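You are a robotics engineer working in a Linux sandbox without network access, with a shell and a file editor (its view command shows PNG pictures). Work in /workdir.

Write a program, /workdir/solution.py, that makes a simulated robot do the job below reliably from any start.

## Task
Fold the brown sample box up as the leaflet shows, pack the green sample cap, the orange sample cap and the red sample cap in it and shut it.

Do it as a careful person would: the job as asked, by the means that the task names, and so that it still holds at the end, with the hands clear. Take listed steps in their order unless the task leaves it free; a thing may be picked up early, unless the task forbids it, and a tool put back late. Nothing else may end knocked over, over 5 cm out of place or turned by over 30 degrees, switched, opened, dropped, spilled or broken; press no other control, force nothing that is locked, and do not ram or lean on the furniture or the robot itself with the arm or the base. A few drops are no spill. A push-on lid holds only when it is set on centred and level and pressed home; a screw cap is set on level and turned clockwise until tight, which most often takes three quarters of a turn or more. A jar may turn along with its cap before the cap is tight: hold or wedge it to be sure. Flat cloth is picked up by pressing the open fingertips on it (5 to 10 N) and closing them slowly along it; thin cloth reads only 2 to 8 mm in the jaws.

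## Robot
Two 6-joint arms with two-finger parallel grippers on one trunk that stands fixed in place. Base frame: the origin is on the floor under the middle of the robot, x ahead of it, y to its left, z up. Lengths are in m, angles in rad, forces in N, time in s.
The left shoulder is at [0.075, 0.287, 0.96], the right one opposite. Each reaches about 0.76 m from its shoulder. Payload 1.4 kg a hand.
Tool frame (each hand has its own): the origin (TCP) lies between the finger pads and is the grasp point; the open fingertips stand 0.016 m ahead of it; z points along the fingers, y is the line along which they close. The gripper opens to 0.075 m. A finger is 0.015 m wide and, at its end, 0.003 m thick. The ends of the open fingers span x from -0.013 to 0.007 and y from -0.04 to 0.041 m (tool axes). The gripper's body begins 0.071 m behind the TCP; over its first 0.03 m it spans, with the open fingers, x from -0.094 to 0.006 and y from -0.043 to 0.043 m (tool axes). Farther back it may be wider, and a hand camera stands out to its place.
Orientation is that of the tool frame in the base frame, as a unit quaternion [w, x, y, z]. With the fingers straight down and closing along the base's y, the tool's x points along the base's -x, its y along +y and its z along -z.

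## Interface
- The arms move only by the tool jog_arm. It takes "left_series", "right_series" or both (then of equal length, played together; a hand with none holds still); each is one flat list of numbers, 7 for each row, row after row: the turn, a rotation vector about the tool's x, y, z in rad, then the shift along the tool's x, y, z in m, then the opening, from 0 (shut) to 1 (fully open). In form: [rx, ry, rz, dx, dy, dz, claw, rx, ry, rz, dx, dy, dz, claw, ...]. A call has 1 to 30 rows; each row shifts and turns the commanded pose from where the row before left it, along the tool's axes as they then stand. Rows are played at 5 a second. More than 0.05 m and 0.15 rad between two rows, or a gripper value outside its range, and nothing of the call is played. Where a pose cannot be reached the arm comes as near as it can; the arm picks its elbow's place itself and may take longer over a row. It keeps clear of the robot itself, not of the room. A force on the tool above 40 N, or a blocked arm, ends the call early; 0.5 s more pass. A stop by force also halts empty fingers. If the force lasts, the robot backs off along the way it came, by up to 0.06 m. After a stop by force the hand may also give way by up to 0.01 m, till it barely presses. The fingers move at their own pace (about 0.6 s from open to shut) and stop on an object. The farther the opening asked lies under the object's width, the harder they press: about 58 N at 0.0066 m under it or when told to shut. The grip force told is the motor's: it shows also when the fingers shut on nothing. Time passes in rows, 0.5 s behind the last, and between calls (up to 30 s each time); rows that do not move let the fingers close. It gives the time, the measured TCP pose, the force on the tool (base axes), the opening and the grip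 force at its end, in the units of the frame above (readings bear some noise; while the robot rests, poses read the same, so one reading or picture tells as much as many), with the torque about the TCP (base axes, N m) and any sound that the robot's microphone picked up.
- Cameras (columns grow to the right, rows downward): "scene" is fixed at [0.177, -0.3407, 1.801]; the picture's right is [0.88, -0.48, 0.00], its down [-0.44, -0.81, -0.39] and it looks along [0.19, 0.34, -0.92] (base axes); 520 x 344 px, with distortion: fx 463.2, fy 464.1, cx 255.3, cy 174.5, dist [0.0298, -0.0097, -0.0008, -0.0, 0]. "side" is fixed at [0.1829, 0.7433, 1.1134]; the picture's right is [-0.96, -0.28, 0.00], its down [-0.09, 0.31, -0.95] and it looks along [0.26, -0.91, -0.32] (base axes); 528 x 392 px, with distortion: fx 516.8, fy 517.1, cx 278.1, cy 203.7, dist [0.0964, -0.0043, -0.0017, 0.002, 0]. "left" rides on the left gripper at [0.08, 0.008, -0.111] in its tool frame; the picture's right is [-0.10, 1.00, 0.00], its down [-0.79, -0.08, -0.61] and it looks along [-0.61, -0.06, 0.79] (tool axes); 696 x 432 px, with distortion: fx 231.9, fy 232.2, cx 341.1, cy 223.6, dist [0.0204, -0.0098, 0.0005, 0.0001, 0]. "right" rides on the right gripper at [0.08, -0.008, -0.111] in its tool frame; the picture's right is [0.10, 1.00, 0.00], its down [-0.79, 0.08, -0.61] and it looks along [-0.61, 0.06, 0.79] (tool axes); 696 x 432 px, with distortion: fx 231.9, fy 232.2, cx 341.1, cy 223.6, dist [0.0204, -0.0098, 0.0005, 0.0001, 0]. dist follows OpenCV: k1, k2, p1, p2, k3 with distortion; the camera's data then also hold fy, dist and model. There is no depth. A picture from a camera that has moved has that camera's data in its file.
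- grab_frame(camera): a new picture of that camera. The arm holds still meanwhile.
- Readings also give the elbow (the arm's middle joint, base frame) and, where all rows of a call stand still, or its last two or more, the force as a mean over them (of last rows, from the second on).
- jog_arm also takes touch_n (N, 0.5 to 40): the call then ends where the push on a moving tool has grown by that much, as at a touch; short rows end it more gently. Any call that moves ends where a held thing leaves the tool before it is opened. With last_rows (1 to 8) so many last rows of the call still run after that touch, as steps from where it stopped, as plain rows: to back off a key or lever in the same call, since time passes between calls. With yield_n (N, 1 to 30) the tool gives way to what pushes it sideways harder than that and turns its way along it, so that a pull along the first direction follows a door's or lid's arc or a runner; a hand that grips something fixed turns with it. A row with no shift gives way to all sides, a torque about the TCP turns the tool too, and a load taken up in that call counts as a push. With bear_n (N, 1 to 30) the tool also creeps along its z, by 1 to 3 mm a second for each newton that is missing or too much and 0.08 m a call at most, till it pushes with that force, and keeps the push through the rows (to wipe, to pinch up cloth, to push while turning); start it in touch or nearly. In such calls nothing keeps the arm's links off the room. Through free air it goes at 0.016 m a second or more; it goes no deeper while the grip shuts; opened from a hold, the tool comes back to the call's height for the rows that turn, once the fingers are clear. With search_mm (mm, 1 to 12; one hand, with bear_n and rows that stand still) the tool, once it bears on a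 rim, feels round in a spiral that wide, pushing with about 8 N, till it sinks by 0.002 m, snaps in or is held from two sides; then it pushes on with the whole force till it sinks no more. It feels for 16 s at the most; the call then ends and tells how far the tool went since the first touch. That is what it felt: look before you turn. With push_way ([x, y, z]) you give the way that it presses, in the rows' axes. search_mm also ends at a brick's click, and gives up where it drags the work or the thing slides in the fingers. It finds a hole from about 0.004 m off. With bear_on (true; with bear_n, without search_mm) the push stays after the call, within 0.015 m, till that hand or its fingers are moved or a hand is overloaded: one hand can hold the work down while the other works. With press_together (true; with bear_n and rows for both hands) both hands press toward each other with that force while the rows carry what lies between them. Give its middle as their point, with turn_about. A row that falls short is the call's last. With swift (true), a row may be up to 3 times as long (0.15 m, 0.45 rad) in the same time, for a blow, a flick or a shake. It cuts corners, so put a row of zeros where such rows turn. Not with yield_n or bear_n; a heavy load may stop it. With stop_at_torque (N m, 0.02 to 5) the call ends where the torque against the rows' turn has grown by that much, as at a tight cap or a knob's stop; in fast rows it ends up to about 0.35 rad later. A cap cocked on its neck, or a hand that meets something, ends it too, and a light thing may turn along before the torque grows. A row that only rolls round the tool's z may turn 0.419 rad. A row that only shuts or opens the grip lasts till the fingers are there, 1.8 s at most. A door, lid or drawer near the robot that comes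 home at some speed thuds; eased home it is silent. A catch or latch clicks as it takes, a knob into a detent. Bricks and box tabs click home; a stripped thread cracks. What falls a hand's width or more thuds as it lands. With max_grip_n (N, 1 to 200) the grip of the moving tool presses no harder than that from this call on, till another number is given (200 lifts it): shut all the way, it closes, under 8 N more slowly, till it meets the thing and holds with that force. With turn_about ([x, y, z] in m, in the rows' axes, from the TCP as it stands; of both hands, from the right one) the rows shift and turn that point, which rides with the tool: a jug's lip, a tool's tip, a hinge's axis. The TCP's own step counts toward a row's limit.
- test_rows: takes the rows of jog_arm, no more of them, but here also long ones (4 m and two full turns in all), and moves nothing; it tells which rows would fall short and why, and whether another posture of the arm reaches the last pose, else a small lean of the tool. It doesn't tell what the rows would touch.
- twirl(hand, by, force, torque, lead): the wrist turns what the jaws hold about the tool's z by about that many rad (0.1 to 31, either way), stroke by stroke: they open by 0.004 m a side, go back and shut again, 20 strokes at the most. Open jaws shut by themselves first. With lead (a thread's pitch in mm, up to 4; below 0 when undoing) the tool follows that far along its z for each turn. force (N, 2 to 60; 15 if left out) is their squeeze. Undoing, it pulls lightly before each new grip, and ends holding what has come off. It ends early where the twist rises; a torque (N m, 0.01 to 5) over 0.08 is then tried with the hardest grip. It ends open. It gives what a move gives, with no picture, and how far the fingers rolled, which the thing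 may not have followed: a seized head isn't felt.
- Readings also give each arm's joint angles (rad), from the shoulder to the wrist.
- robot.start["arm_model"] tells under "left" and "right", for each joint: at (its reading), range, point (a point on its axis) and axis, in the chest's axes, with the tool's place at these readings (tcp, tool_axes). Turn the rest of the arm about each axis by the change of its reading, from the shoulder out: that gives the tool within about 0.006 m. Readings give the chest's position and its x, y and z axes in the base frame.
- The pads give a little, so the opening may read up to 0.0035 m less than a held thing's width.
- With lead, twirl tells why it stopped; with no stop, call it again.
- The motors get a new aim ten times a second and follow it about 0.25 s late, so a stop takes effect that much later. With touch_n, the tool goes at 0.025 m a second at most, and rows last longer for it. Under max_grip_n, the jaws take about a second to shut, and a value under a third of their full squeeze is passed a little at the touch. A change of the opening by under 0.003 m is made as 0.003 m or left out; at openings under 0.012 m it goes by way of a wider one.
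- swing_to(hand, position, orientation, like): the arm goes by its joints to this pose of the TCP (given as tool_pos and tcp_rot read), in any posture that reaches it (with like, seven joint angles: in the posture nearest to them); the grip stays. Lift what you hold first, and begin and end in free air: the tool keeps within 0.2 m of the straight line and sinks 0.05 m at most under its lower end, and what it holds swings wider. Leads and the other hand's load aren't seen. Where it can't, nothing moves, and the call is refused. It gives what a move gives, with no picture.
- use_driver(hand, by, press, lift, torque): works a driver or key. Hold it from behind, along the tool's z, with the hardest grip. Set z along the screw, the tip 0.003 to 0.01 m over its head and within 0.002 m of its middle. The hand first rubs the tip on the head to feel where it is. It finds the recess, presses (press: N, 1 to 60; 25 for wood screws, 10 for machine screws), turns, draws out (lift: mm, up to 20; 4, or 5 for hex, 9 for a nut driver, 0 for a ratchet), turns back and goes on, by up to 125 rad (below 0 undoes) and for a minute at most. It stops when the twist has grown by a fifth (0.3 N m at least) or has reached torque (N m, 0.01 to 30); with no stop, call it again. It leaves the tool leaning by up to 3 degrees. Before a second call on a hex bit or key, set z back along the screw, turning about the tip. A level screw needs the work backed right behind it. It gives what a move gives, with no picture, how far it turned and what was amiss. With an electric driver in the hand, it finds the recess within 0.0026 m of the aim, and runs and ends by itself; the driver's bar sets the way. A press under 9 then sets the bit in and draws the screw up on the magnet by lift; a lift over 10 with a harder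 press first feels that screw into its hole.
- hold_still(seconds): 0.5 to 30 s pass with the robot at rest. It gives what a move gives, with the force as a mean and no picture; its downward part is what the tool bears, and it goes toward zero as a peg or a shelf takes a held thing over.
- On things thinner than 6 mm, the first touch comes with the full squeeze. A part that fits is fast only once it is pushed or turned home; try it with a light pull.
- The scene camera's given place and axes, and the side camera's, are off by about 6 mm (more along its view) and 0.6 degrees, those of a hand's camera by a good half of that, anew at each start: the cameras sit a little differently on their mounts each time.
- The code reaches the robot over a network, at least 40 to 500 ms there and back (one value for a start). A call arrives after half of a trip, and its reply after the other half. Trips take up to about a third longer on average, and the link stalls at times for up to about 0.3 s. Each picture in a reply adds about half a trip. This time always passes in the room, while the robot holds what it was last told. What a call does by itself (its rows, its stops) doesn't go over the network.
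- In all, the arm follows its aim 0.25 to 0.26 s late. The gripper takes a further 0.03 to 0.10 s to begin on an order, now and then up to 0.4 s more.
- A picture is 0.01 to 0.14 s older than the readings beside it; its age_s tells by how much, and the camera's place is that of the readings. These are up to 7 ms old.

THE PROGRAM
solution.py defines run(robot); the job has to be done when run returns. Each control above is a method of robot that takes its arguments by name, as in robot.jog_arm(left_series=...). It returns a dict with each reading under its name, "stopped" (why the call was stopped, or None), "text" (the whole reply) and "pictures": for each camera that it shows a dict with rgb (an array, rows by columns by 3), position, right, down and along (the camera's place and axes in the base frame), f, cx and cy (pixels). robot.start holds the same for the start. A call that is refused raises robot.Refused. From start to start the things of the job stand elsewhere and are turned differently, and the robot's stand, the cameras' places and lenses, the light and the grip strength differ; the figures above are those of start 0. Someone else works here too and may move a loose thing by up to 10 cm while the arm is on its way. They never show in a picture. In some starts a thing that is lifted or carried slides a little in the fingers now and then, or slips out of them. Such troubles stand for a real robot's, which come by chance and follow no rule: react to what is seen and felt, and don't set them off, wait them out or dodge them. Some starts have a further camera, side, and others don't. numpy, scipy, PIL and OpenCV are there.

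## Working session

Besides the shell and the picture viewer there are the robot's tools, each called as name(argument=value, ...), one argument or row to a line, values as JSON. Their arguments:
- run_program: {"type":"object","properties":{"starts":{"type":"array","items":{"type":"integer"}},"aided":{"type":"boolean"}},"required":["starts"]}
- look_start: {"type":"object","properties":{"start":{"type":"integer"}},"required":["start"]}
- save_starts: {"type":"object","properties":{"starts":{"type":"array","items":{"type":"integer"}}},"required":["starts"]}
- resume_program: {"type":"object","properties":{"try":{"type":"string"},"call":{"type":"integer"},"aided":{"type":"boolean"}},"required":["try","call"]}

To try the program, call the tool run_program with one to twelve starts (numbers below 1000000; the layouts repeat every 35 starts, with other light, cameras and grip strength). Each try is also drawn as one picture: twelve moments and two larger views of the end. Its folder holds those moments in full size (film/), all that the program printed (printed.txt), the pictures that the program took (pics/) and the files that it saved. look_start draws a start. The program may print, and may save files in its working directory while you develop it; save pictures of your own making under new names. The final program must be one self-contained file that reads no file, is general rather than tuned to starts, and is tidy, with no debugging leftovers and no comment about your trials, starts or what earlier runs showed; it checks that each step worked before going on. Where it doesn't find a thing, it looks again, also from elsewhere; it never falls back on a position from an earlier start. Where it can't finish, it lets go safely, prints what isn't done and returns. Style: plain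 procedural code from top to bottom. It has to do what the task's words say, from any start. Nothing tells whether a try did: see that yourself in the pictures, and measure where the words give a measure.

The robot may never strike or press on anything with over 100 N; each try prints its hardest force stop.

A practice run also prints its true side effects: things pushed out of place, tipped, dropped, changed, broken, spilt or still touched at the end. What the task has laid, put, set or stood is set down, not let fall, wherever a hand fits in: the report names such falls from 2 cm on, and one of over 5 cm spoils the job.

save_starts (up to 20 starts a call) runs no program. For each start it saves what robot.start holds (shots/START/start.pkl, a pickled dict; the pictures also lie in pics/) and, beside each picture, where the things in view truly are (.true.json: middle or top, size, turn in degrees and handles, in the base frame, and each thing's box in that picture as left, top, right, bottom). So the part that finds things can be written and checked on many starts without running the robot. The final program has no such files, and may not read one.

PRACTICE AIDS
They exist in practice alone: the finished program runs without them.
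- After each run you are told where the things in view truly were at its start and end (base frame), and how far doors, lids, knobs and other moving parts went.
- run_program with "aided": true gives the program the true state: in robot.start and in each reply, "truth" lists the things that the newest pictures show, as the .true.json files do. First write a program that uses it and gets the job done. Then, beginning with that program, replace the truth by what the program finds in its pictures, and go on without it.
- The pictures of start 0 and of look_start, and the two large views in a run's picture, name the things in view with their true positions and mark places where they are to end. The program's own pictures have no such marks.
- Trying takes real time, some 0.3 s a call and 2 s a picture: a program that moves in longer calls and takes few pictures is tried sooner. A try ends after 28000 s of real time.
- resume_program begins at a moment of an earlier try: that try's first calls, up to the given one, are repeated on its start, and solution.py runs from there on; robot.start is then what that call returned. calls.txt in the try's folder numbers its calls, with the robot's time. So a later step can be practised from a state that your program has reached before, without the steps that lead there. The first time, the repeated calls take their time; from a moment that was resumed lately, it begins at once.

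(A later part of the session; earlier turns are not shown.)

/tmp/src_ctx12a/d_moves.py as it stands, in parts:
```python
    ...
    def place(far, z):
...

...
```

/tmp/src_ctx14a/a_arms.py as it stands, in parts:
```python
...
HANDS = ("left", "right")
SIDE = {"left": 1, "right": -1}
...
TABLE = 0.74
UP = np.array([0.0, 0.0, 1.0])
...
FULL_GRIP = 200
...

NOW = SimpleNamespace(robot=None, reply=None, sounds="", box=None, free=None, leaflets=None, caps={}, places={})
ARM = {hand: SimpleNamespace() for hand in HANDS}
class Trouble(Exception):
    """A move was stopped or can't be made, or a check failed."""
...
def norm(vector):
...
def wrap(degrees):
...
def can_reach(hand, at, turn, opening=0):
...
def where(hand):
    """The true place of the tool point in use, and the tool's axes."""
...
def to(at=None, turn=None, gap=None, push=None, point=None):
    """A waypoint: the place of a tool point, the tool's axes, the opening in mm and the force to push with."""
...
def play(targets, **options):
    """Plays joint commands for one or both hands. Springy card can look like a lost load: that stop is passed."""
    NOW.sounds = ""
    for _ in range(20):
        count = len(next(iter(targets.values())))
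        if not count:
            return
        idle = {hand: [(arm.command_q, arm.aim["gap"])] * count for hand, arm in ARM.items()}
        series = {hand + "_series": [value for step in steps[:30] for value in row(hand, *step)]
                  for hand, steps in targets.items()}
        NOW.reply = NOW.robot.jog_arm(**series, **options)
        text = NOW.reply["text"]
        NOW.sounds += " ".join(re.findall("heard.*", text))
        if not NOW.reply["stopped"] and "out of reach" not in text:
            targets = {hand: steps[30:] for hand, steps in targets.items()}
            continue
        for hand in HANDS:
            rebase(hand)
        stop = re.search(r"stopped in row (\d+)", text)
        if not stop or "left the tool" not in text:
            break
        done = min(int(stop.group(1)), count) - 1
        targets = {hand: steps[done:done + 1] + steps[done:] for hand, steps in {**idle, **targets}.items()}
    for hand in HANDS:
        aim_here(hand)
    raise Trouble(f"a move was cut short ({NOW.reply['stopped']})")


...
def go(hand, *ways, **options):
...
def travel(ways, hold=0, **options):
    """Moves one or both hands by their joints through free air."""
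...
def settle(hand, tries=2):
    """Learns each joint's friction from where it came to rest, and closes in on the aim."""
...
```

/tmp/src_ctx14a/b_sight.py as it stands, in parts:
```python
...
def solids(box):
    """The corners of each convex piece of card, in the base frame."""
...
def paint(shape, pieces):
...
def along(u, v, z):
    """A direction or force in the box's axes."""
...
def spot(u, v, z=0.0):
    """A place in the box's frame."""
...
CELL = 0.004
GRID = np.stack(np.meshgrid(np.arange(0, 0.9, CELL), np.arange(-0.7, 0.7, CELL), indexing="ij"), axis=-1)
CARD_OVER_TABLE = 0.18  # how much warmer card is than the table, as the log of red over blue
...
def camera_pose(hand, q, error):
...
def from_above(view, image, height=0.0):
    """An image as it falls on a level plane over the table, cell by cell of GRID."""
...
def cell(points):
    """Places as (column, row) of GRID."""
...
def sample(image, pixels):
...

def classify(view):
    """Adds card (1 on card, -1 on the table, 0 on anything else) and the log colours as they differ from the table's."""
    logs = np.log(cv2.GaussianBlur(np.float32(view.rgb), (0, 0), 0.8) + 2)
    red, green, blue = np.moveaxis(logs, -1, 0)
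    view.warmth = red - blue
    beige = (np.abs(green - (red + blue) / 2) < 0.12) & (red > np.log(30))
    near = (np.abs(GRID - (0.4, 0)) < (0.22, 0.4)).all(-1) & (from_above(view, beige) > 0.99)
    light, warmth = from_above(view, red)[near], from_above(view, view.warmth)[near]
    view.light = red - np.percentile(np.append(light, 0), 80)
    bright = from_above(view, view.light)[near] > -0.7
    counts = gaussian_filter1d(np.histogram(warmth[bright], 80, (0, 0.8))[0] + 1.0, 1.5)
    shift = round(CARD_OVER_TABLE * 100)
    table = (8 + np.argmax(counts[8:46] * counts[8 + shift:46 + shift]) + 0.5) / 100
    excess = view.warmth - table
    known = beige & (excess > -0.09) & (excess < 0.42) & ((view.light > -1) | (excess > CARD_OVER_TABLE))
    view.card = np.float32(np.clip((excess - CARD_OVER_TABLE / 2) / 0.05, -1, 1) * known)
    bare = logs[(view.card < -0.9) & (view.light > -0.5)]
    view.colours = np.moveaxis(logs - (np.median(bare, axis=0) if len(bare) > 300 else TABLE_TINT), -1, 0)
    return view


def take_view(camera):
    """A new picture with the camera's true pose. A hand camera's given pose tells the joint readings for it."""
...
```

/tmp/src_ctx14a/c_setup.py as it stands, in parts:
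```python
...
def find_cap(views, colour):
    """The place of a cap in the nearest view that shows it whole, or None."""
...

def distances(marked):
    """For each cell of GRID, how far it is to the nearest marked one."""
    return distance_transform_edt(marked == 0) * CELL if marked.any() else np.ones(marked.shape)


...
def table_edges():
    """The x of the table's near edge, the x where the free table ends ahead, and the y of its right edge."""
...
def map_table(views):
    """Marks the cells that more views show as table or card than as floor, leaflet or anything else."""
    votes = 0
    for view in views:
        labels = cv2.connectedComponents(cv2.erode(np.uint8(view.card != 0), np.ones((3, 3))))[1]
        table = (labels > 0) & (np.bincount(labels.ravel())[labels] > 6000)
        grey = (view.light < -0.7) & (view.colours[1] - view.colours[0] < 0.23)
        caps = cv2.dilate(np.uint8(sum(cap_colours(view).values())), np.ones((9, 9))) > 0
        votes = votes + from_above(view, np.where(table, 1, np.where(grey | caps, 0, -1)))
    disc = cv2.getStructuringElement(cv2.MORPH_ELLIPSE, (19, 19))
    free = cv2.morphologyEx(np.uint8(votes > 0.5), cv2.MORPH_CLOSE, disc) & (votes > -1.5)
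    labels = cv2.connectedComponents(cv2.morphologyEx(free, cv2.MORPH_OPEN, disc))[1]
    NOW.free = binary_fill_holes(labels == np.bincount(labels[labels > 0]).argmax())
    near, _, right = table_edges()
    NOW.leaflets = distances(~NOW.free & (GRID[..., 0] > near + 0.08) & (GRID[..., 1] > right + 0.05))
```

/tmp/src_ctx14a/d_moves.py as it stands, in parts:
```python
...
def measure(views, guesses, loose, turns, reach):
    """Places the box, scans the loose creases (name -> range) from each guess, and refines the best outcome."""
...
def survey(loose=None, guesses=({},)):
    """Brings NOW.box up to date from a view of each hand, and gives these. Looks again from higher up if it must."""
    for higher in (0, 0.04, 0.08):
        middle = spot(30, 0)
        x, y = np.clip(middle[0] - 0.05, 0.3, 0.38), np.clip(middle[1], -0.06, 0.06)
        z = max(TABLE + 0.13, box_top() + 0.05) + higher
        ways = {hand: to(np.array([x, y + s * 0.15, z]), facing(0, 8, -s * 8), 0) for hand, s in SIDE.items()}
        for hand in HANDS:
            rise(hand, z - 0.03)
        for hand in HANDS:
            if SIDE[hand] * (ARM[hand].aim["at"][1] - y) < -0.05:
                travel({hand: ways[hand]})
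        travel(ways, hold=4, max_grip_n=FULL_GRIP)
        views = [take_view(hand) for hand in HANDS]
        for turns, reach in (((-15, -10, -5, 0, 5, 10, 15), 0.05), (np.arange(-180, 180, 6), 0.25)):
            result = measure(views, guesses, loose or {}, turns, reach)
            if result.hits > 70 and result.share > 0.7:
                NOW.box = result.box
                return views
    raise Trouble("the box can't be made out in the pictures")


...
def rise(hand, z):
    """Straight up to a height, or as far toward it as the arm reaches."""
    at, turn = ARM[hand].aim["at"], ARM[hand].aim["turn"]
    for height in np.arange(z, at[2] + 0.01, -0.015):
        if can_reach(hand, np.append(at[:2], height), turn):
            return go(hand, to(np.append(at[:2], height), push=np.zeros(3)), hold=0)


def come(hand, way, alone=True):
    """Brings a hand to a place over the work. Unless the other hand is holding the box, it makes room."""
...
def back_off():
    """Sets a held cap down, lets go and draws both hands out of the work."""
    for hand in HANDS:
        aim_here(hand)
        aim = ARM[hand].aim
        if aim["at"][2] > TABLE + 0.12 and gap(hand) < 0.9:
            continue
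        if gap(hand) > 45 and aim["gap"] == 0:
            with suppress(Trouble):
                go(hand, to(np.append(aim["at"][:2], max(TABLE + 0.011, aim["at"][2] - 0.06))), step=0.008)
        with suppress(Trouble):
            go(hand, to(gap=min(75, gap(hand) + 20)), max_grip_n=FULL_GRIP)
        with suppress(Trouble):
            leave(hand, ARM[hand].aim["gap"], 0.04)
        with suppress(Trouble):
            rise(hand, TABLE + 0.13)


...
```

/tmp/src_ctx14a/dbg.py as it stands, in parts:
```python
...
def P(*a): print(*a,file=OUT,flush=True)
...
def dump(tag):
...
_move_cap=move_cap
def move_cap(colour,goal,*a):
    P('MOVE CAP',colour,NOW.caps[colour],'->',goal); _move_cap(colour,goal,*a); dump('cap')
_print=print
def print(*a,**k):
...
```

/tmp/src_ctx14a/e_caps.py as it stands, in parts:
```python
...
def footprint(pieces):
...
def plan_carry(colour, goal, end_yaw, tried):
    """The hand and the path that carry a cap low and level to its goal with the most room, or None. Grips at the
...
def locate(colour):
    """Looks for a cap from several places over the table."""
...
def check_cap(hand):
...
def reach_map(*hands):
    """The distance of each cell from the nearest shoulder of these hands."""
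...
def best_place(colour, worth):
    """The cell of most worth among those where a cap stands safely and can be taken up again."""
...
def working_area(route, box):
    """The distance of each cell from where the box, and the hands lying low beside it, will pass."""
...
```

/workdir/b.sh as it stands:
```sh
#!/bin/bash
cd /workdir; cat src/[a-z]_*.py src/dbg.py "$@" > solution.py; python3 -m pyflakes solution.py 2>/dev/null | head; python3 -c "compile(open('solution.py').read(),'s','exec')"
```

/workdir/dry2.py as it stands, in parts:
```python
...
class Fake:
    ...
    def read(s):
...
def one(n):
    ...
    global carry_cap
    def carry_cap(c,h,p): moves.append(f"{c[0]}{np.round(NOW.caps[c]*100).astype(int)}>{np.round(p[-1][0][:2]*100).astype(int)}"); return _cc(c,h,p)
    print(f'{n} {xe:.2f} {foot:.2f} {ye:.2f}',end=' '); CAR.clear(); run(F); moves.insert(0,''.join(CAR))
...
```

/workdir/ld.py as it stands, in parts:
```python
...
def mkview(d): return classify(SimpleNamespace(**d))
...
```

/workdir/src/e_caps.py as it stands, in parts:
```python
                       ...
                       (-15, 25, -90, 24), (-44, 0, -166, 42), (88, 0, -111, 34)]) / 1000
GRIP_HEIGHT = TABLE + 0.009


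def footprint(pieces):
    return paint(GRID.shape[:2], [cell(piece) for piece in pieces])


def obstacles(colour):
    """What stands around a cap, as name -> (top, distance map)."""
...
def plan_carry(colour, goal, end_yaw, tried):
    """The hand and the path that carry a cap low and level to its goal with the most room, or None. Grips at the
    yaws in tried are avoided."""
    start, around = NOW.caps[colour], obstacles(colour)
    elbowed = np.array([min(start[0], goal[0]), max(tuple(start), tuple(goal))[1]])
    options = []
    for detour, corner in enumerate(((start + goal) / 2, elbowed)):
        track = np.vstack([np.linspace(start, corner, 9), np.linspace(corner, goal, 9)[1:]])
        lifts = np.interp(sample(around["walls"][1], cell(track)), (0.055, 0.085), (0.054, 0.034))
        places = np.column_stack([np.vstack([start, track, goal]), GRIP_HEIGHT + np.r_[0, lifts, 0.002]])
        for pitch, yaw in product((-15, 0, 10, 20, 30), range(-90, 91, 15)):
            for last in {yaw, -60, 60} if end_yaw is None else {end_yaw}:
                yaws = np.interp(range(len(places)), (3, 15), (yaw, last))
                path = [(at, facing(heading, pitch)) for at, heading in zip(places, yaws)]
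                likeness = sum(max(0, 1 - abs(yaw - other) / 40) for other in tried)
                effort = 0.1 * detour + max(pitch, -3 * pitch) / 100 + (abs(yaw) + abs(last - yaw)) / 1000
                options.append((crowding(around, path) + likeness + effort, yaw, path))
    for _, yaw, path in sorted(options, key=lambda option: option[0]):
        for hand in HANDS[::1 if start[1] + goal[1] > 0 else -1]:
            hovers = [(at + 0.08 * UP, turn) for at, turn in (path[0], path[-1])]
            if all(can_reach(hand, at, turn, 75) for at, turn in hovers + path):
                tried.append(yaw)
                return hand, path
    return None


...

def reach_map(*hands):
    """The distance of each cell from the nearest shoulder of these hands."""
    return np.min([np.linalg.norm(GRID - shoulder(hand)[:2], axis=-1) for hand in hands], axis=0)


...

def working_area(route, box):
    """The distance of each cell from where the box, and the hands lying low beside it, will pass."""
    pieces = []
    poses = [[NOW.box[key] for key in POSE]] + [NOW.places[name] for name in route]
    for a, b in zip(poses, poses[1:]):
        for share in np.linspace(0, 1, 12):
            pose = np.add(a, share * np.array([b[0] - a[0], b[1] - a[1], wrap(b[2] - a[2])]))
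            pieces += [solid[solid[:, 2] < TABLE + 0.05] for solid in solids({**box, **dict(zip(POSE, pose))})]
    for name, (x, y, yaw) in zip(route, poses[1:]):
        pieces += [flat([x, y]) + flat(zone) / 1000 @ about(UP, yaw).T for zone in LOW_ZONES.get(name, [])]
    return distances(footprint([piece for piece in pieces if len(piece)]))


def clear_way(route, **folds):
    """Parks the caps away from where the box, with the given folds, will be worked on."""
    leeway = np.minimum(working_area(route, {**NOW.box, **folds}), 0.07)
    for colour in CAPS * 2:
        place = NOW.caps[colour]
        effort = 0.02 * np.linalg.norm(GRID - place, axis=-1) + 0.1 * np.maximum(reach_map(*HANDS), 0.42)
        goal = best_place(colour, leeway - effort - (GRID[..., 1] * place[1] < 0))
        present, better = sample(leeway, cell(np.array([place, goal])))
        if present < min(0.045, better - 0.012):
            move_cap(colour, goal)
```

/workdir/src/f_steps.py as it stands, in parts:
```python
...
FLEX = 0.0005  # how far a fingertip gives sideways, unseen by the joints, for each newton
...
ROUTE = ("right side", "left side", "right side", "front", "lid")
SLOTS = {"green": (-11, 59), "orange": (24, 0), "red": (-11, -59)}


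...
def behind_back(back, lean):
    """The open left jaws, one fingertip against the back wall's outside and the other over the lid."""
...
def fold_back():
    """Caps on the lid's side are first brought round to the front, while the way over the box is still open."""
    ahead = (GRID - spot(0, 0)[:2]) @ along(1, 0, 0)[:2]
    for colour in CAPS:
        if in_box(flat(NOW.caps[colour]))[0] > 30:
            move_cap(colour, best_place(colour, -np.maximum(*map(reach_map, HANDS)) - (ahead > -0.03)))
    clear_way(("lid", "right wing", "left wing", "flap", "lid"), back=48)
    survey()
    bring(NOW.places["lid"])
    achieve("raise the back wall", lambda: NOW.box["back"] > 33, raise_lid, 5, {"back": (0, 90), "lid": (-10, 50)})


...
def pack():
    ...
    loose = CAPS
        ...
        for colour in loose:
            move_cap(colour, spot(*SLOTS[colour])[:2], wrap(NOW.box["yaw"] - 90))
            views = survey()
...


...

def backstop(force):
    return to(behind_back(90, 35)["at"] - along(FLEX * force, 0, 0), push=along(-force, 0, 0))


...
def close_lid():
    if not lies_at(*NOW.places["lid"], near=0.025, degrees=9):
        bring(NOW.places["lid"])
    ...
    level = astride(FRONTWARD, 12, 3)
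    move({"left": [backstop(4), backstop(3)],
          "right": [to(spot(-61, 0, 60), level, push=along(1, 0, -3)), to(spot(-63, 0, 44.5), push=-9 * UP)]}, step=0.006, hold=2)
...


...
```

```bash
cd /workdir; python3 - <<'E'
import re
def sub(f,a,b,n=1):
    s=open(f).read(); assert s.count(a)==n,(f,a,s.count(a)); open(f,'w').write(s.replace(a,b))
sub('src/a_arms.py','''NOW = SimpleNamespace(robot=None, reply=None, sounds="", box=None, free=None, leaflets=None, caps={}, places={})''',
'''NOW = SimpleNamespace(robot=None, reply=None, sounds="", box=None, free=None, leaflets=None, caps={}, places={},
                      table_warmth={})''')
sub('src/b_sight.py','''    bright = from_above(view, view.light)[near] > -0.7
    counts = gaussian_filter1d(np.histogram(warmth[bright], 80, (0, 0.8))[0] + 1.0, 1.5)
    shift = round(CARD_OVER_TABLE * 100)
    table = (8 + np.argmax(counts[8:46] * counts[8 + shift:46 + shift]) + 0.5) / 100
    excess = view.warmth - table
''','''    excess = view.warmth - table_warmth(view.camera, warmth[from_above(view, view.light)[near] > -0.7])
''')
sub('src/b_sight.py','''def classify(view):''','''def table_warmth(camera, warmths):
    """Until the table is mapped, it is the cooler of two common warmths; from then on, what those views agreed on."""
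    if NOW.free is not None:
        return np.median(NOW.table_warmth[camera])
    counts = gaussian_filter1d(np.histogram(warmths, 80, (0, 0.8))[0] + 1.0, 1.5)
    shift = round(CARD_OVER_TABLE * 100)
    table = (8.5 + np.argmax(counts[8:46] * counts[8 + shift:46 + shift])) / 100
    NOW.table_warmth.setdefault(camera, []).append(table)
    return table


def classify(view):''')
sub('src/e_caps.py','''def footprint(pieces):
    return paint(GRID.shape[:2], [cell(piece) for piece in pieces])


''','')
sub('src/c_setup.py','''def distances(marked):''','''def footprint(pieces):
    return paint(GRID.shape[:2], [cell(piece) for piece in pieces])


def distances(marked):''')
sub('src/c_setup.py','''    NOW.free = binary_fill_holes(labels == np.bincount(labels[labels > 0]).argmax())
''','''    free = binary_fill_holes(labels == np.bincount(labels[labels > 0]).argmax())
    bare = free & (distances(footprint(solids(NOW.box))) > 0.02)  # the blank may overhang the table's edge
    NOW.free = free & (footprint([GRID[bare]]) > 0)
''')
# survey / rise
sub('src/d_moves.py','''        if can_reach(hand, np.append(at[:2], height), turn):
            return go(hand, to(np.append(at[:2], height), push=np.zeros(3)), hold=0)
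''','''        if can_reach(hand, np.append(at[:2], height), turn):
            with suppress(Trouble):
                go(hand, to(np.append(at[:2], height), push=np.zeros(3)), hold=0)
            return
''')
sub('src/d_moves.py','''        with suppress(Trouble):
            rise(hand, TABLE + 0.13)
''','''        rise(hand, TABLE + 0.13)
''')
sub('src/d_moves.py','''        for hand in HANDS:
            if SIDE[hand] * (ARM[hand].aim["at"][1] - y) < -0.05:
                travel({hand: ways[hand]})
        travel(ways, hold=4, max_grip_n=FULL_GRIP)
''','''        try:
            for hand in HANDS:
                if SIDE[hand] * (ARM[hand].aim["at"][1] - y) < -0.05:
                    travel({hand: ways[hand]})
            travel(ways, hold=4, max_grip_n=FULL_GRIP)
        except Trouble:
            back_off()
            continue
''')
# caps
sub('src/e_caps.py','(0.055, 0.085), (0.054, 0.034))','(0.06, 0.1), (0.068, 0.034))')
s=open('src/e_caps.py').read()
a=s.index('def carry_cap('); b=s.index('def reach_map(')
s=s[:a]+'''def lower(hand, at):
    """Comes straight down to a place, with a little help against the joints' friction. Tells whether it got there."""
    go(hand, to(at), step=0.008, hold=2)
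    if where(hand)[0][2] > at[2] + 0.004:
        go(hand, to(push=-2 * UP), hold=2)
    return where(hand)[0][2] < at[2] + 0.0065


def deliver(hand, path):
    """Carries the held cap along a path and lowers it at the end. Tells whether it got down."""
    go(hand, *[to(*step, push=np.zeros(3)) for step in path[1:-1]], hold=2)
    check_cap(hand)
    settle(hand, tries=1)
    return lower(hand, path[-1][0])


def carry_cap(colour, hand, path):
    """Looks at the cap from close by, takes it and sets it down. If its place is blocked, it is put back."""
    at, turn = path[0]
    come(hand, to(at + 0.08 * UP, turn, 75))
    go(hand, to(at + 0.07 * UP), hold=4)
    seen = find_cap([take_view(hand)], colour)
    if seen is None or norm(seen - at[:2]) > 0.025:
        raise Trouble("it isn't where it was")
    path = [(np.append(seen, place[2]), axes) for place, axes in path[:2]] + path[2:]
    go(hand, to(path[0][0] + 0.026 * UP), step=0.015, hold=2)
    settle(hand, tries=1)
    if not lower(hand, path[0][0]):
        raise Trouble("the fingers don't get down beside it")
    go(hand, to(gap=0), hold=3, max_grip_n=15)
    check_cap(hand)
    arrived = deliver(hand, path)
    if not arrived:
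        deliver(hand, path[::-1])
    check_cap(hand)
    NOW.caps[colour], at = where(hand)[0][:2], ARM[hand].aim["at"]
    go(hand, to(gap=66), to(), to(at + 0.04 * UP, push=np.zeros(3)), to(at + 0.08 * UP), hold=0, max_grip_n=FULL_GRIP)
    if not arrived:
        raise Trouble("it doesn't get down to its place")


'''+s[b:]
a=s.index('def move_cap('); b=s.index('def working_area(')
s=s[:a]+'''def move_cap(colour, worth=None):
    """Sets a cap down in its slot in the box or, given each cell's worth, at the best place on the table. Goes by way
    of a handier place if no one grip serves. Finds the box and the cap anew after any trouble."""
    tried = []
    for _ in range(8):
        goal = spot(*SLOTS[colour])[:2] if worth is None else best_place(colour, worth)
        try:
            plan = plan_carry(colour, goal, wrap(NOW.box["yaw"] - 90) if worth is None else None, tried)
            if plan:
                return carry_cap(colour, *plan)
            halfway = (NOW.caps[colour] + goal) / 2
            handy = best_place(colour, -np.linalg.norm(GRID - halfway, axis=-1) - 3 * np.abs(reach_map(*HANDS) - 0.34))
            plan = plan_carry(colour, handy, None, tried)
            if not plan:
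                raise Trouble("it is out of reach")
            carry_cap(colour, *plan)
            tried = []
        except (Trouble, NOW.robot.Refused) as trouble:
            print(f"{colour} cap: {trouble}")
            back_off()
            survey()
            locate(colour)
    raise Trouble(f"couldn't move the {colour} cap")


'''+s[b:]
s=s.replace('''        goal = best_place(colour, leeway - effort - (GRID[..., 1] * place[1] < 0))
        present, better = sample(leeway, cell(np.array([place, goal])))
        if present < min(0.045, better - 0.012):
            move_cap(colour, goal)''','''        worth = leeway - effort - (GRID[..., 1] * place[1] < 0)
        present, better = sample(leeway, cell(np.array([place, best_place(colour, worth)])))
        if present < min(0.045, better - 0.012):
            move_cap(colour, worth)''')
s=s.replace('''GRIP_HEIGHT = TABLE + 0.009
''','''GRIP_HEIGHT = TABLE + 0.009
SLOTS = {"green": (-11, 59), "orange": (24, 0), "red": (-11, -59)}
''')
open('src/e_caps.py','w').write(s)
sub('src/f_steps.py','''SLOTS = {"green": (-11, 59), "orange": (24, 0), "red": (-11, -59)}
''','')
sub('src/f_steps.py','''            move_cap(colour, best_place(colour, -np.maximum(*map(reach_map, HANDS)) - (ahead > -0.03)))
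''','''            move_cap(colour, -np.maximum(*map(reach_map, HANDS)) - (ahead > -0.03))
            survey()
''')
sub('src/f_steps.py','''move_cap(colour, spot(*SLOTS[colour])[:2], wrap(NOW.box["yaw"] - 90))''','move_cap(colour)')
sub('src/f_steps.py','''def backstop(force):
    return to(behind_back(90, 35)["at"] - along(FLEX * force, 0, 0), push=along(-force, 0, 0))''','''def backstop(force, lean=35):
    way = behind_back(90, lean)
    return dict(way, at=way["at"] - along(FLEX * force, 0, 0), push=along(-force, 0, 0))''')
sub('src/f_steps.py','[backstop(4), backstop(3)]','[backstop(4, 44), backstop(3, 48)]')
sub('src/f_steps.py','near=0.025, degrees=9','near=0.04, degrees=14')
sub('src/dbg.py','''def move_cap(colour,goal,*a):
    P('MOVE CAP',colour,NOW.caps[colour],'->',goal); _move_cap(colour,goal,*a); dump('cap')''','''def move_cap(colour,*a):
    P('MOVE CAP',colour,NOW.caps[colour]); _move_cap(colour,*a); P('  put at',NOW.caps[colour]); dump('cap')''')
E
sed -n 60,140p dry2.py; cat d2.sh; cat maps.py
```

```text
            for k,v in m.items(): s.worst[who,k]=min(s.worst.get((who,k),(1,'')),(v,' '.join(h[0]+str(np.round(ARM[h].aim['at']*100).astype(int)) for h in rows)))
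        s.t+=0.8; s.calls+=1; s.T[who.split('<')[-1] if 0 else step()]=s.t; return s.read()
    def hold_still(s,seconds): s.t+=seconds; return s.read()
def one(n):
    global calibrate,map_table,find_cap,take_view,measure,check_cap,is_packed,table_edges
    box,caps,free=MAPS[n]; F=Fake(); NOW.free=free; NOW.caps={}; NOW.box=dict(box)
    xe,foot,ye=_edges(); F.xe,F.foot,F.ye=xe,foot,ye; x,y=np.moveaxis(GRID,-1,0)
    xe=round(xe*20+.2)/20; ye=round(ye*20-.2)/20; F.xe,F.ye=xe,ye; free=(x>xe)&(y>ye)&(y<0.58)&((x<foot)|free); free&=~((y>ye+0.785)&(x>xe+0.225)&(x<xe+0.42)); NOW.free=free; NOW.leaflets=distances(~free&(x>xe+0.08)&(y>ye+0.05))
    calibrate=lambda:[0]; map_table=lambda v:0; check_cap=lambda h:0; is_packed=lambda *a:True
    find_cap=lambda v,c: NOW.caps.get(c,np.array(caps[CAPS.index(c)]))
    def take_view(c): F.pics+=1; F.t+=0.5
    def measure(views,guesses,loose,turns,reach):
        b=dict(NOW.box)
        if len(guesses)>1: b.update(guesses[1])
        for k,r in loose.items():
            if r==(0,44): b[k]+=9
        return SimpleNamespace(box=b,hits=99,share=1)
    moves=[]
    global carry_cap
    def carry_cap(c,h,p): moves.append(f"{c[0]}{np.round(NOW.caps[c]*100).astype(int)}>{np.round(p[-1][0][:2]*100).astype(int)}"); return _cc(c,h,p)
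    print(f'{n} {xe:.2f} {foot:.2f} {ye:.2f}',end=' '); CAR.clear(); run(F); moves.insert(0,''.join(CAR))
    print(f't{F.t:.0f}',' '.join(moves[:1]+[str(len(moves)-1)]+moves[-3:] if '-p' in sys.argv else moves[:-3]).replace('[ ','[').replace(' -','-'))
    seen={('box','shut')}; '-v' in sys.argv and print('  ',' '.join(OPT).replace('pinch','p').replace('fold_e','e').replace('fold','f')); OPT.clear()
    for (who,k),(v,w) in sorted(F.worst.items(),key=lambda i:i[1][0]):
        key=(k,who.split('<')[-1])
        if v<(0.03 if '-v' in sys.argv else 0.008) and key not in seen: print(f'      {k} {v*1e3:.0f} {who} {w}'); seen.add(key)
OPT=[]; _fr=first_reachable
def first_reachable(h,o,p):
    r=_fr(h,o,p); t=f"{sys._getframe(1).f_code.co_name[:6]}{h[0]}{np.round(r)}"
    if not OPT or OPT[-1]!=t: OPT.append(t)
    return r
CAR=[]; _cs=carry_stroke; _br=bring
def carry_stroke(g): CAR[-1]=str(int(CAR[-1])+1); _cs(g)
def bring(g): CAR.append('0'); _br(g)
import builtins
def print(*a,**k):
    if a and a[0]!='The box is folded, packed and shut.' and a!=LAST[0]: builtins.print(*a,**k)
    LAST[0]=a
LAST=[0]
_edges=table_edges; _cc=carry_cap
if __name__=='__main__':
    L=[int(a) for a in sys.argv[1:] if a.isdigit()] or range(35)
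    for n in L: one(n)
#!/bin/bash
cd /workdir; (python3 dry2.py $1 $(seq 0 17) > v/d1.txt 2>&1 &  python3 dry2.py $1 $(seq 18 34) > v/d2.txt 2>&1; wait); cat v/d1.txt v/d2.txt
exec(open('ld.py').read())
import json
from vis import loadpic,campose
G={}; exec(open('lib3.py').read().replace("open('out.txt','w')","open('/dev/null','w')"),G)
find_apexes=lambda v:None
M={};ims=[]
for s in range(35):
    T={};caps=set();V=[]
    for c in ('scene','side','left','right'):
        if not os.path.exists(f'shots/{s}/pics/000_{c}.png'): continue
        th=json.load(open(f'shots/{s}/pics/000_{c}.true.json'))['things']; T.update({t['name']:t for t in th}); caps|={tuple(t['centre'][:2]) for t in th if t['name']=='sample cap'}
        p=loadpic(f'shots/{s}/pics/000_{c}'); v=SimpleNamespace(**{**p,'camera':c}); v.pose=campose(p); V.append(classify(v))
    b=G['truebox'](list(T.values())); box={'x':b[0],'y':b[1],'yaw':np.degrees(b[2]),**dict.fromkeys(PANELS,0.0)}
    for v in V:
        if v.camera in HANDS and sight_blank(v,box): v.pose=v.seen
    map_table(V); M[s]=(box,sorted(caps,key=lambda p:-p[1]),NOW.free.copy())
    im=np.uint8(np.dstack([NOW.free*160]*3)); im[paint(NOW.free.shape,[cell(x) for x in solids(box)])>0]=(60,110,170)
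    for p in caps: cv2.circle(im,tuple(np.int32(cell(np.array(p)))),7,(0,0,255),-1)
    cv2.circle(im,tuple(np.int32(cell(np.array([.38,0])))),int(.25/CELL),(0,255,0))
    im=im[::-1,::-1].copy(); cv2.putText(im,str(s),(5,220),0,0.8,(255,255,255)); ims.append(im)
    print(s,'xe %.2f foot %.2f ye %.2f'%(0.4-room((.4,0),(-1,0)),0.4+min(room((.4,y),(1,0)) for y in (-.1,0,.1)),-room((.4,0),(0,-1))),'left %.2f'%min(room((x,0),(0,1)) for x in (.35,.42,.5)),end=' | ')
pickle.dump(M,open('maps.pkl','wb'))
cv2.imwrite('v/m.png',np.vstack([np.hstack(ims[i:i+5]) for i in range(0,35,5)]))
```

```bash
cd /workdir; python3 - <<'E'
def sub(f,a,b,n=1):
    s=open(f).read(); assert s.count(a)==n,(f,a,s.count(a)); open(f,'w').write(s.replace(a,b))
sub('src/d_moves.py','for higher in (0, 0.04, 0.08):','for higher, enough in ((0, 0.7), (0.04, 0.62), (0.08, 0.55)):')
sub('src/d_moves.py','result.share > 0.7:','result.share > enough:')
E
./b.sh exp/f2.py; time ./d2.sh -p | cut -c1-170
```

```text
0 0.20 0.66 -0.40 t1115 010010212111 8 g[26-22]>[31-7] o[57-36]>[36-3] r[26-36]>[42-5]
      box 4 fold_on_lid<fold_wings r[ 33 -15  84]
      arms 6 tuck_flap<close_lid<shut l[36  2 77] r[ 37 -10  80]
1 0.15 0.64 -0.35 t1078 010010112111 8 g[26-22]>[31-8] o[52-30]>[36-4] r[60-26]>[42-7]
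      box 4 fold_on_lid<fold_wings r[ 33 -15  84]
      arms 6 tuck_flap<close_lid<shut l[36  0 77] r[ 37 -11  80]
2 0.20 0.60 -0.50 t1055 010010112111 7 g[27-28]>[31-7] o[42-41]>[36-3] r[27-40]>[42-5]
      table 2 fork<fold<stand_up<fold_sides l[41  6 74]
      box 4 fold_on_lid<fold_wings r[ 33 -15  84]
      leafL 6 come<hover<take<fold_ear l[47 16 82]
      arms 6 tuck_flap<close_lid<shut l[36  2 77] r[ 37 -10  80]
3 0.15 0.63 -0.40 t1118 010010112111 9 g[27-27]>[31-13] o[52-36]>[36-9] r[56-28]>[42-11]
      box 4 fold_on_lid<fold_wings r[ 33 -15  84]
      arms 6 tuck_flap<close_lid<shut l[36 -5 77] r[ 37 -16  80]
4 0.25 0.72 -0.35 t1125 010010212111 8 g[30-22]>[32-2] o[60-30]>[37  2] r[30-30]>[44  0]
      box 4 fold_on_lid<fold_wings r[ 33 -15  84]
      arms 6 tuck_flap<close_lid<shut l[37  6 77] r[39 -5 80]
5 0.20 0.67 -0.35 t1110 010010212111 8 g[25-20]>[31-2] o[57-30]>[36  2] r[27-30]>[42  0]
      box 4 fold_on_lid<fold_wings r[ 33 -15  84]
      arms 6 tuck_flap<close_lid<shut l[36  6 77] r[37 -5 80]
6 0.20 0.69 -0.40 t1117 010010212111 8 g[26-22]>[31-7] o[26-36]>[36-3] r[57-36]>[42-5]
      box 4 fold_on_lid<fold_wings r[ 33 -15  84]
      arms 6 tuck_flap<close_lid<shut l[36  2 77] r[ 37 -10  80]
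7 0.30 0.73 -0.35 t1106 010010203211 8 g[35-22]>[37-2] o[60-30]>[43  2] r[61-22]>[49  0]
      box 4 fold_on_lid<fold_wings r[ 38 -15  84]
      arms 6 tuck_flap<close_lid<shut l[42  6 77] r[44 -5 80]
8 0.15 0.62 -0.35 t1072 010010112111 8 g[26-22]>[31-8] o[52-30]>[36-4] r[60-26]>[42-7]
      leafB -2 lower<carry_cap<carry_cap<move_cap r[ 60 -26  75]
      leafB -2 carry_cap<carry_cap<move_cap<pack r[ 60 -26  75]
      leafB -1 carry_cap<carry_cap<move_cap<clear_way r[ 60 -26  83]
      leafB -1 lower<deliver<carry_cap<carry_cap r[ 60 -26  75]
      box 4 fold_on_lid<fold_wings r[ 33 -15  84]
      arms 6 tuck_flap<close_lid<shut l[36  0 77] r[ 37 -11  80]
9 0.20 0.62 -0.35 t1111 010010212111 8 g[25-20]>[31-2] o[27-30]>[36  2] r[57-30]>[42  0]
      box 4 fold_on_lid<fold_wings r[ 33 -15  84]
      arms 6 tuck_flap<close_lid<shut l[36  6 77] r[37 -5 80]
10 0.25 0.72 -0.35 t1112 010010212111 8 g[30-22]>[32-2] o[60-30]>[37  2] r[61-22]>[44  0]
      box 4 fold_on_lid<fold_wings r[ 33 -15  84]
      arms 6 tuck_flap<close_lid<shut l[37  6 77] r[39 -5 80]
11 0.25 0.73 -0.50 t1073 010010212111 8 g[30-30]>[32-7] o[30-39]>[37-3] r[46-41]>[44-5]
      box 4 fold_on_lid<fold_wings r[ 33 -15  84]
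      arms 6 tuck_flap<close_lid<shut l[37  2 77] r[ 39 -10  80]
12 0.20 0.69 -0.30 t1093 010010112111 8 g[35-22]>[31-2] o[60-26]>[36  2] r[27-26]>[42  0]
      box 4 fold_on_lid<fold_wings r[ 33 -15  84]
      arms 6 tuck_flap<close_lid<shut l[36  7 77] r[37 -5 80]
13 0.20 0.68 -0.40 t1100 010010212111 8 g[26-22]>[31-7] o[57-36]>[36-3] r[26-36]>[42-5]
      box 4 fold_on_lid<fold_wings r[ 33 -15  84]
      arms 6 tuck_flap<close_lid<shut l[36  2 77] r[ 37 -10  80]
14 0.15 0.61 -0.45 t1077 010010111111 8 g[27-30]>[31-16] o[39-40]>[36-12] r[47-39]>[42-14]
      box 4 fold_on_lid<fold_wings r[ 33 -15  84]
      arms 6 tuck_flap<close_lid<shut l[36 -7 77] r[ 37 -19  80]
15 0.25 0.71 -0.40 t1061 010010212111 8 g[30-23]>[32-7] o[60-36]>[37-3] r[30-36]>[44-5]
      box 4 fold_on_lid<fold_wings r[ 33 -15  84]
      arms 6 tuck_flap<close_lid<shut l[37  2 77] r[ 39 -10  80]
16 0.15 0.62 -0.40 t1115 010010112111 8 g[27-27]>[31-13] o[52-36]>[36-9] r[56-28]>[42-11]
      box 4 fold_on_lid<fold_wings r[ 33 -15  84]
      arms 6 tuck_flap<close_lid<shut l[36 -5 77] r[ 37 -16  80]
17 0.20 0.68 -0.40 t1115 010010212111 8 g[26-22]>[31-7] o[57-36]>[36-3] r[26-36]>[42-5]
      box 4 fold_on_lid<fold_wings r[ 33 -15  84]
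      arms 6 tuck_flap<close_lid<shut l[36  2 77] r[ 37 -10  80]
18 0.25 0.79 -0.45 t1092 010010212111 8 g[30-28]>[32-7] o[47-40]>[37-3] r[30-39]>[44-5]
      box 4 fold_on_lid<fold_wings r[ 33 -15  84]
      arms 6 tuck_flap<close_lid<shut l[37  2 77] r[ 39 -10  80]
19 0.20 0.59 -0.35 t1093 010010112111 8 g[25-20]>[31-2] o[27-30]>[36  2] r[54-30]>[42  0]
      box 4 fold_on_lid<fold_wings r[ 33 -15  84]
      arms 6 tuck_flap<close_lid<shut l[36  6 77] r[37 -5 80]
20 0.30 0.78 -0.50 t1057 010010203211 7 g[35-22]>[37-7] o[60-26]>[43-3] r[44-41]>[49-5]
      box 4 fold_on_lid<fold_wings r[ 38 -15  84]
      arms 6 tuck_flap<close_lid<shut l[42  2 77] r[ 44 -10  80]
21 0.15 0.62 -0.40 t1117 010010112111 8 g[27-27]>[31-13] o[52-36]>[36-9] r[56-28]>[42-11]
      box 4 fold_on_lid<fold_wings r[ 33 -15  84]
      arms 6 tuck_flap<close_lid<shut l[36 -5 77] r[ 37 -16  80]
22 0.25 0.74 -0.45 t1113 010010212111 8 g[30-28]>[32-7] o[47-40]>[37-3] r[30-39]>[44-5]
      box 4 fold_on_lid<fold_wings r[ 33 -15  84]
      arms 6 tuck_flap<close_lid<shut l[37  2 77] r[ 39 -10  80]
23 0.25 0.74 -0.30 t1111 010010212111 8 g[38-22]>[32-2] o[60-26]>[37  2] r[30-26]>[44  0]
      box 4 fold_on_lid<fold_wings r[ 33 -15  84]
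      arms 6 tuck_flap<close_lid<shut l[37  7 77] r[39 -5 80]
24 0.30 0.78 -0.45 t1110 010010203211 7 g[35-22]>[37-7] o[65-28]>[43-3] r[47-40]>[49-5]
      box 4 fold_on_lid<fold_wings r[ 38 -15  84]
      arms 6 tuck_flap<close_lid<shut l[42  2 77] r[ 44 -10  80]
25 0.25 0.75 -0.45 t1110 010010212111 8 g[30-28]>[32-7] o[47-40]>[37-3] r[30-39]>[44-5]
      box 4 fold_on_lid<fold_wings r[ 33 -15  84]
      arms 6 tuck_flap<close_lid<shut l[37  2 77] r[ 39 -10  80]
26 0.25 0.74 -0.45 t1110 010010212111 8 g[30-28]>[32-7] o[30-39]>[37-3] r[47-40]>[44-5]
      box 4 fold_on_lid<fold_wings r[ 33 -15  84]
      arms 6 tuck_flap<close_lid<shut l[37  2 77] r[ 39 -10  80]
27 0.20 0.70 -0.45 t1060 010010212111 8 g[27-26]>[31-7] o[44-40]>[36-3] r[26-38]>[42-5]
      box 4 fold_on_lid<fold_wings r[ 33 -15  84]
      arms 6 tuck_flap<close_lid<shut l[36  2 77] r[ 37 -10  80]
28 0.25 0.72 -0.30 t1127 010010212111 8 g[38-22]>[32-2] o[60-26]>[37  2] r[30-26]>[44  0]
      box 4 fold_on_lid<fold_wings r[ 33 -15  84]
      arms 6 tuck_flap<close_lid<shut l[37  7 77] r[39 -5 80]
29 0.25 0.74 -0.50 t1093 010010212111 7 g[30-30]>[32-7] o[30-39]>[37-3] r[43-39]>[44-5]
      box 4 fold_on_lid<fold_wings r[ 33 -15  84]
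      arms 6 tuck_flap<close_lid<shut l[37  2 77] r[ 39 -10  80]
30 0.15 0.70 -0.35 t1092 010010112111 8 g[26-22]>[31-8] o[52-30]>[36-4] r[60-26]>[42-7]
      box 4 fold_on_lid<fold_wings r[ 33 -15  84]
      arms 6 tuck_flap<close_lid<shut l[36  0 77] r[ 37 -11  80]
31 0.30 0.78 -0.45 t1130 010010203211 8 g[35-22]>[37-7] o[47-40]>[43-3] r[55-39]>[49-5]
      box 4 fold_on_lid<fold_wings r[ 38 -15  84]
      arms 6 tuck_flap<close_lid<shut l[42  2 77] r[ 44 -10  80]
32 0.30 0.77 -0.45 t1127 010010203211 8 g[35-22]>[37-7] o[46-40]>[43-3] r[55-40]>[49-5]
      box 4 fold_on_lid<fold_wings r[ 38 -15  84]
      arms 6 tuck_flap<close_lid<shut l[42  2 77] r[ 44 -10  80]
33 0.20 0.73 -0.45 t1091 010010212111 7 g[27-26]>[31-7] o[60-29]>[36-3] r[28-40]>[42-5]
      box 4 fold_on_lid<fold_wings r[ 33 -15  84]
      arms 6 tuck_flap<close_lid<shut l[36  2 77] r[ 37 -10  80]
34 0.30 0.77 -0.40 t1144 010010203211 8 g[35-22]>[37-7] o[60-26]>[43-3] r[60-36]>[49-5]
      box 4 fold_on_lid<fold_wings r[ 38 -15  84]
      arms 6 tuck_flap<close_lid<shut l[42  2 77] r[ 44 -10  80]
real	4m10.409s
user	8m4.131s
sys	0m1.669s
```

```bash
cd /workdir; cat > t.py <<'E'
exec(open('ld.py').read())
ims=[]
XE={l:x for x,L in {.15:(14,3,16,21,1,8,30),.2:(2,27,33,0,6,13,17,5,9,19,12),.25:(11,29,18,22,25,26,15,4,10,23,28),.3:(20,24,31,32,34,7)}.items() for l in L}
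for st in (55,46,36,72):
    f=f'runs/067_start{st}'
    S=pickle.load(open(sorted(glob.glob(f+'/states/*.pkl'))[1],'rb')); vars(NOW).update(S['now']); NOW.free=None; NOW.table_warmth={}
    for h in HANDS: vars(ARM[h]).update(S['arm'][h])
    V=[mkview(pickle.load(open(f'{f}/views/{n:03d}.pkl','rb'))) for n in range(1,18)]
    for v in V[1:]: v.pose=camera_pose(v.camera,v.q,ARM[v.camera].error)
    map_table(V[1:]); print(st,table_edges(),{k:np.median(x) for k,x in NOW.table_warmth.items()})
    im=cv2.cvtColor(np.uint8(NOW.free*200),cv2.COLOR_GRAY2BGR); r=int(round((XE[st%35]+S['off'][0])/CELL)); im[r]=(0,0,255)
    ims.append(im[::-1,::-1].copy())
cv2.imwrite('v/a.png',np.hstack(ims))
d=[pickle.load(open(f'{f}/views/{n:03d}.pkl','rb')) for n in (99,100)]; NOW.box=d[0]['box']
r=measure([mkview(x) for x in d],({}, dict(back=88, lid=94, flap=84), dict(back=55, lid=55, flap=57)),{"back": (22, 94), "lid": (-10, 100)},(-15,-10,-5,0,5,10,15),0.05); print(r.hits,r.share,r.box['back'],r.box['lid'])
E
python3 t.py
```

```text
55 (np.float64(0.28), np.float64(0.772), np.float64(-0.484)) {'scene': np.float64(0.235), 'left': np.float64(0.225), 'right': np.float64(0.205)}
46 (np.float64(0.24400000000000002), np.float64(0.74), np.float64(-0.47600000000000003)) {'scene': np.float64(0.235), 'left': np.float64(0.205), 'right': np.float64(0.195)}
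36 (np.float64(0.14400000000000002), np.float64(0.644), np.float64(-0.356)) {'scene': np.float64(0.275), 'left': np.float64(0.295), 'right': np.float64(0.36)}
72 (np.float64(0.2), np.float64(0.5960000000000001), np.float64(-0.484)) {'scene': np.float64(0.185), 'left': np.float64(0.285), 'right': np.float64(0.26)}
496 0.9117647058823529 88.38975906398171 90.16137332195159
```

View /workdir/v/a.png

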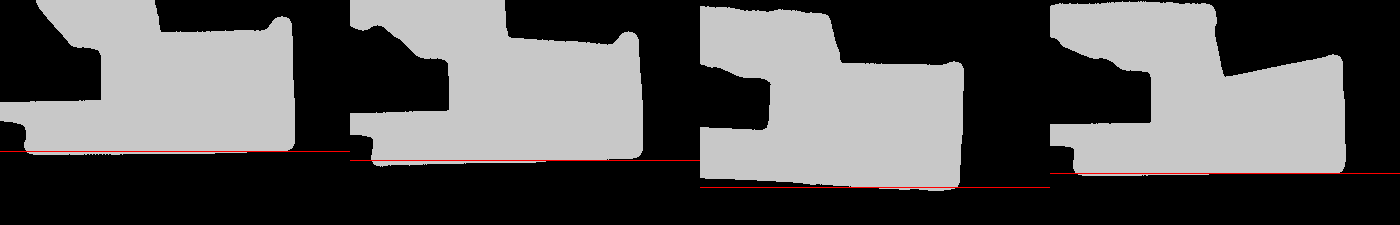

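```bash
cd /workdir; cp -r src /tmp/src_ctx15a; ./b.sh exp/f2.py
```

```text
(no output)
```

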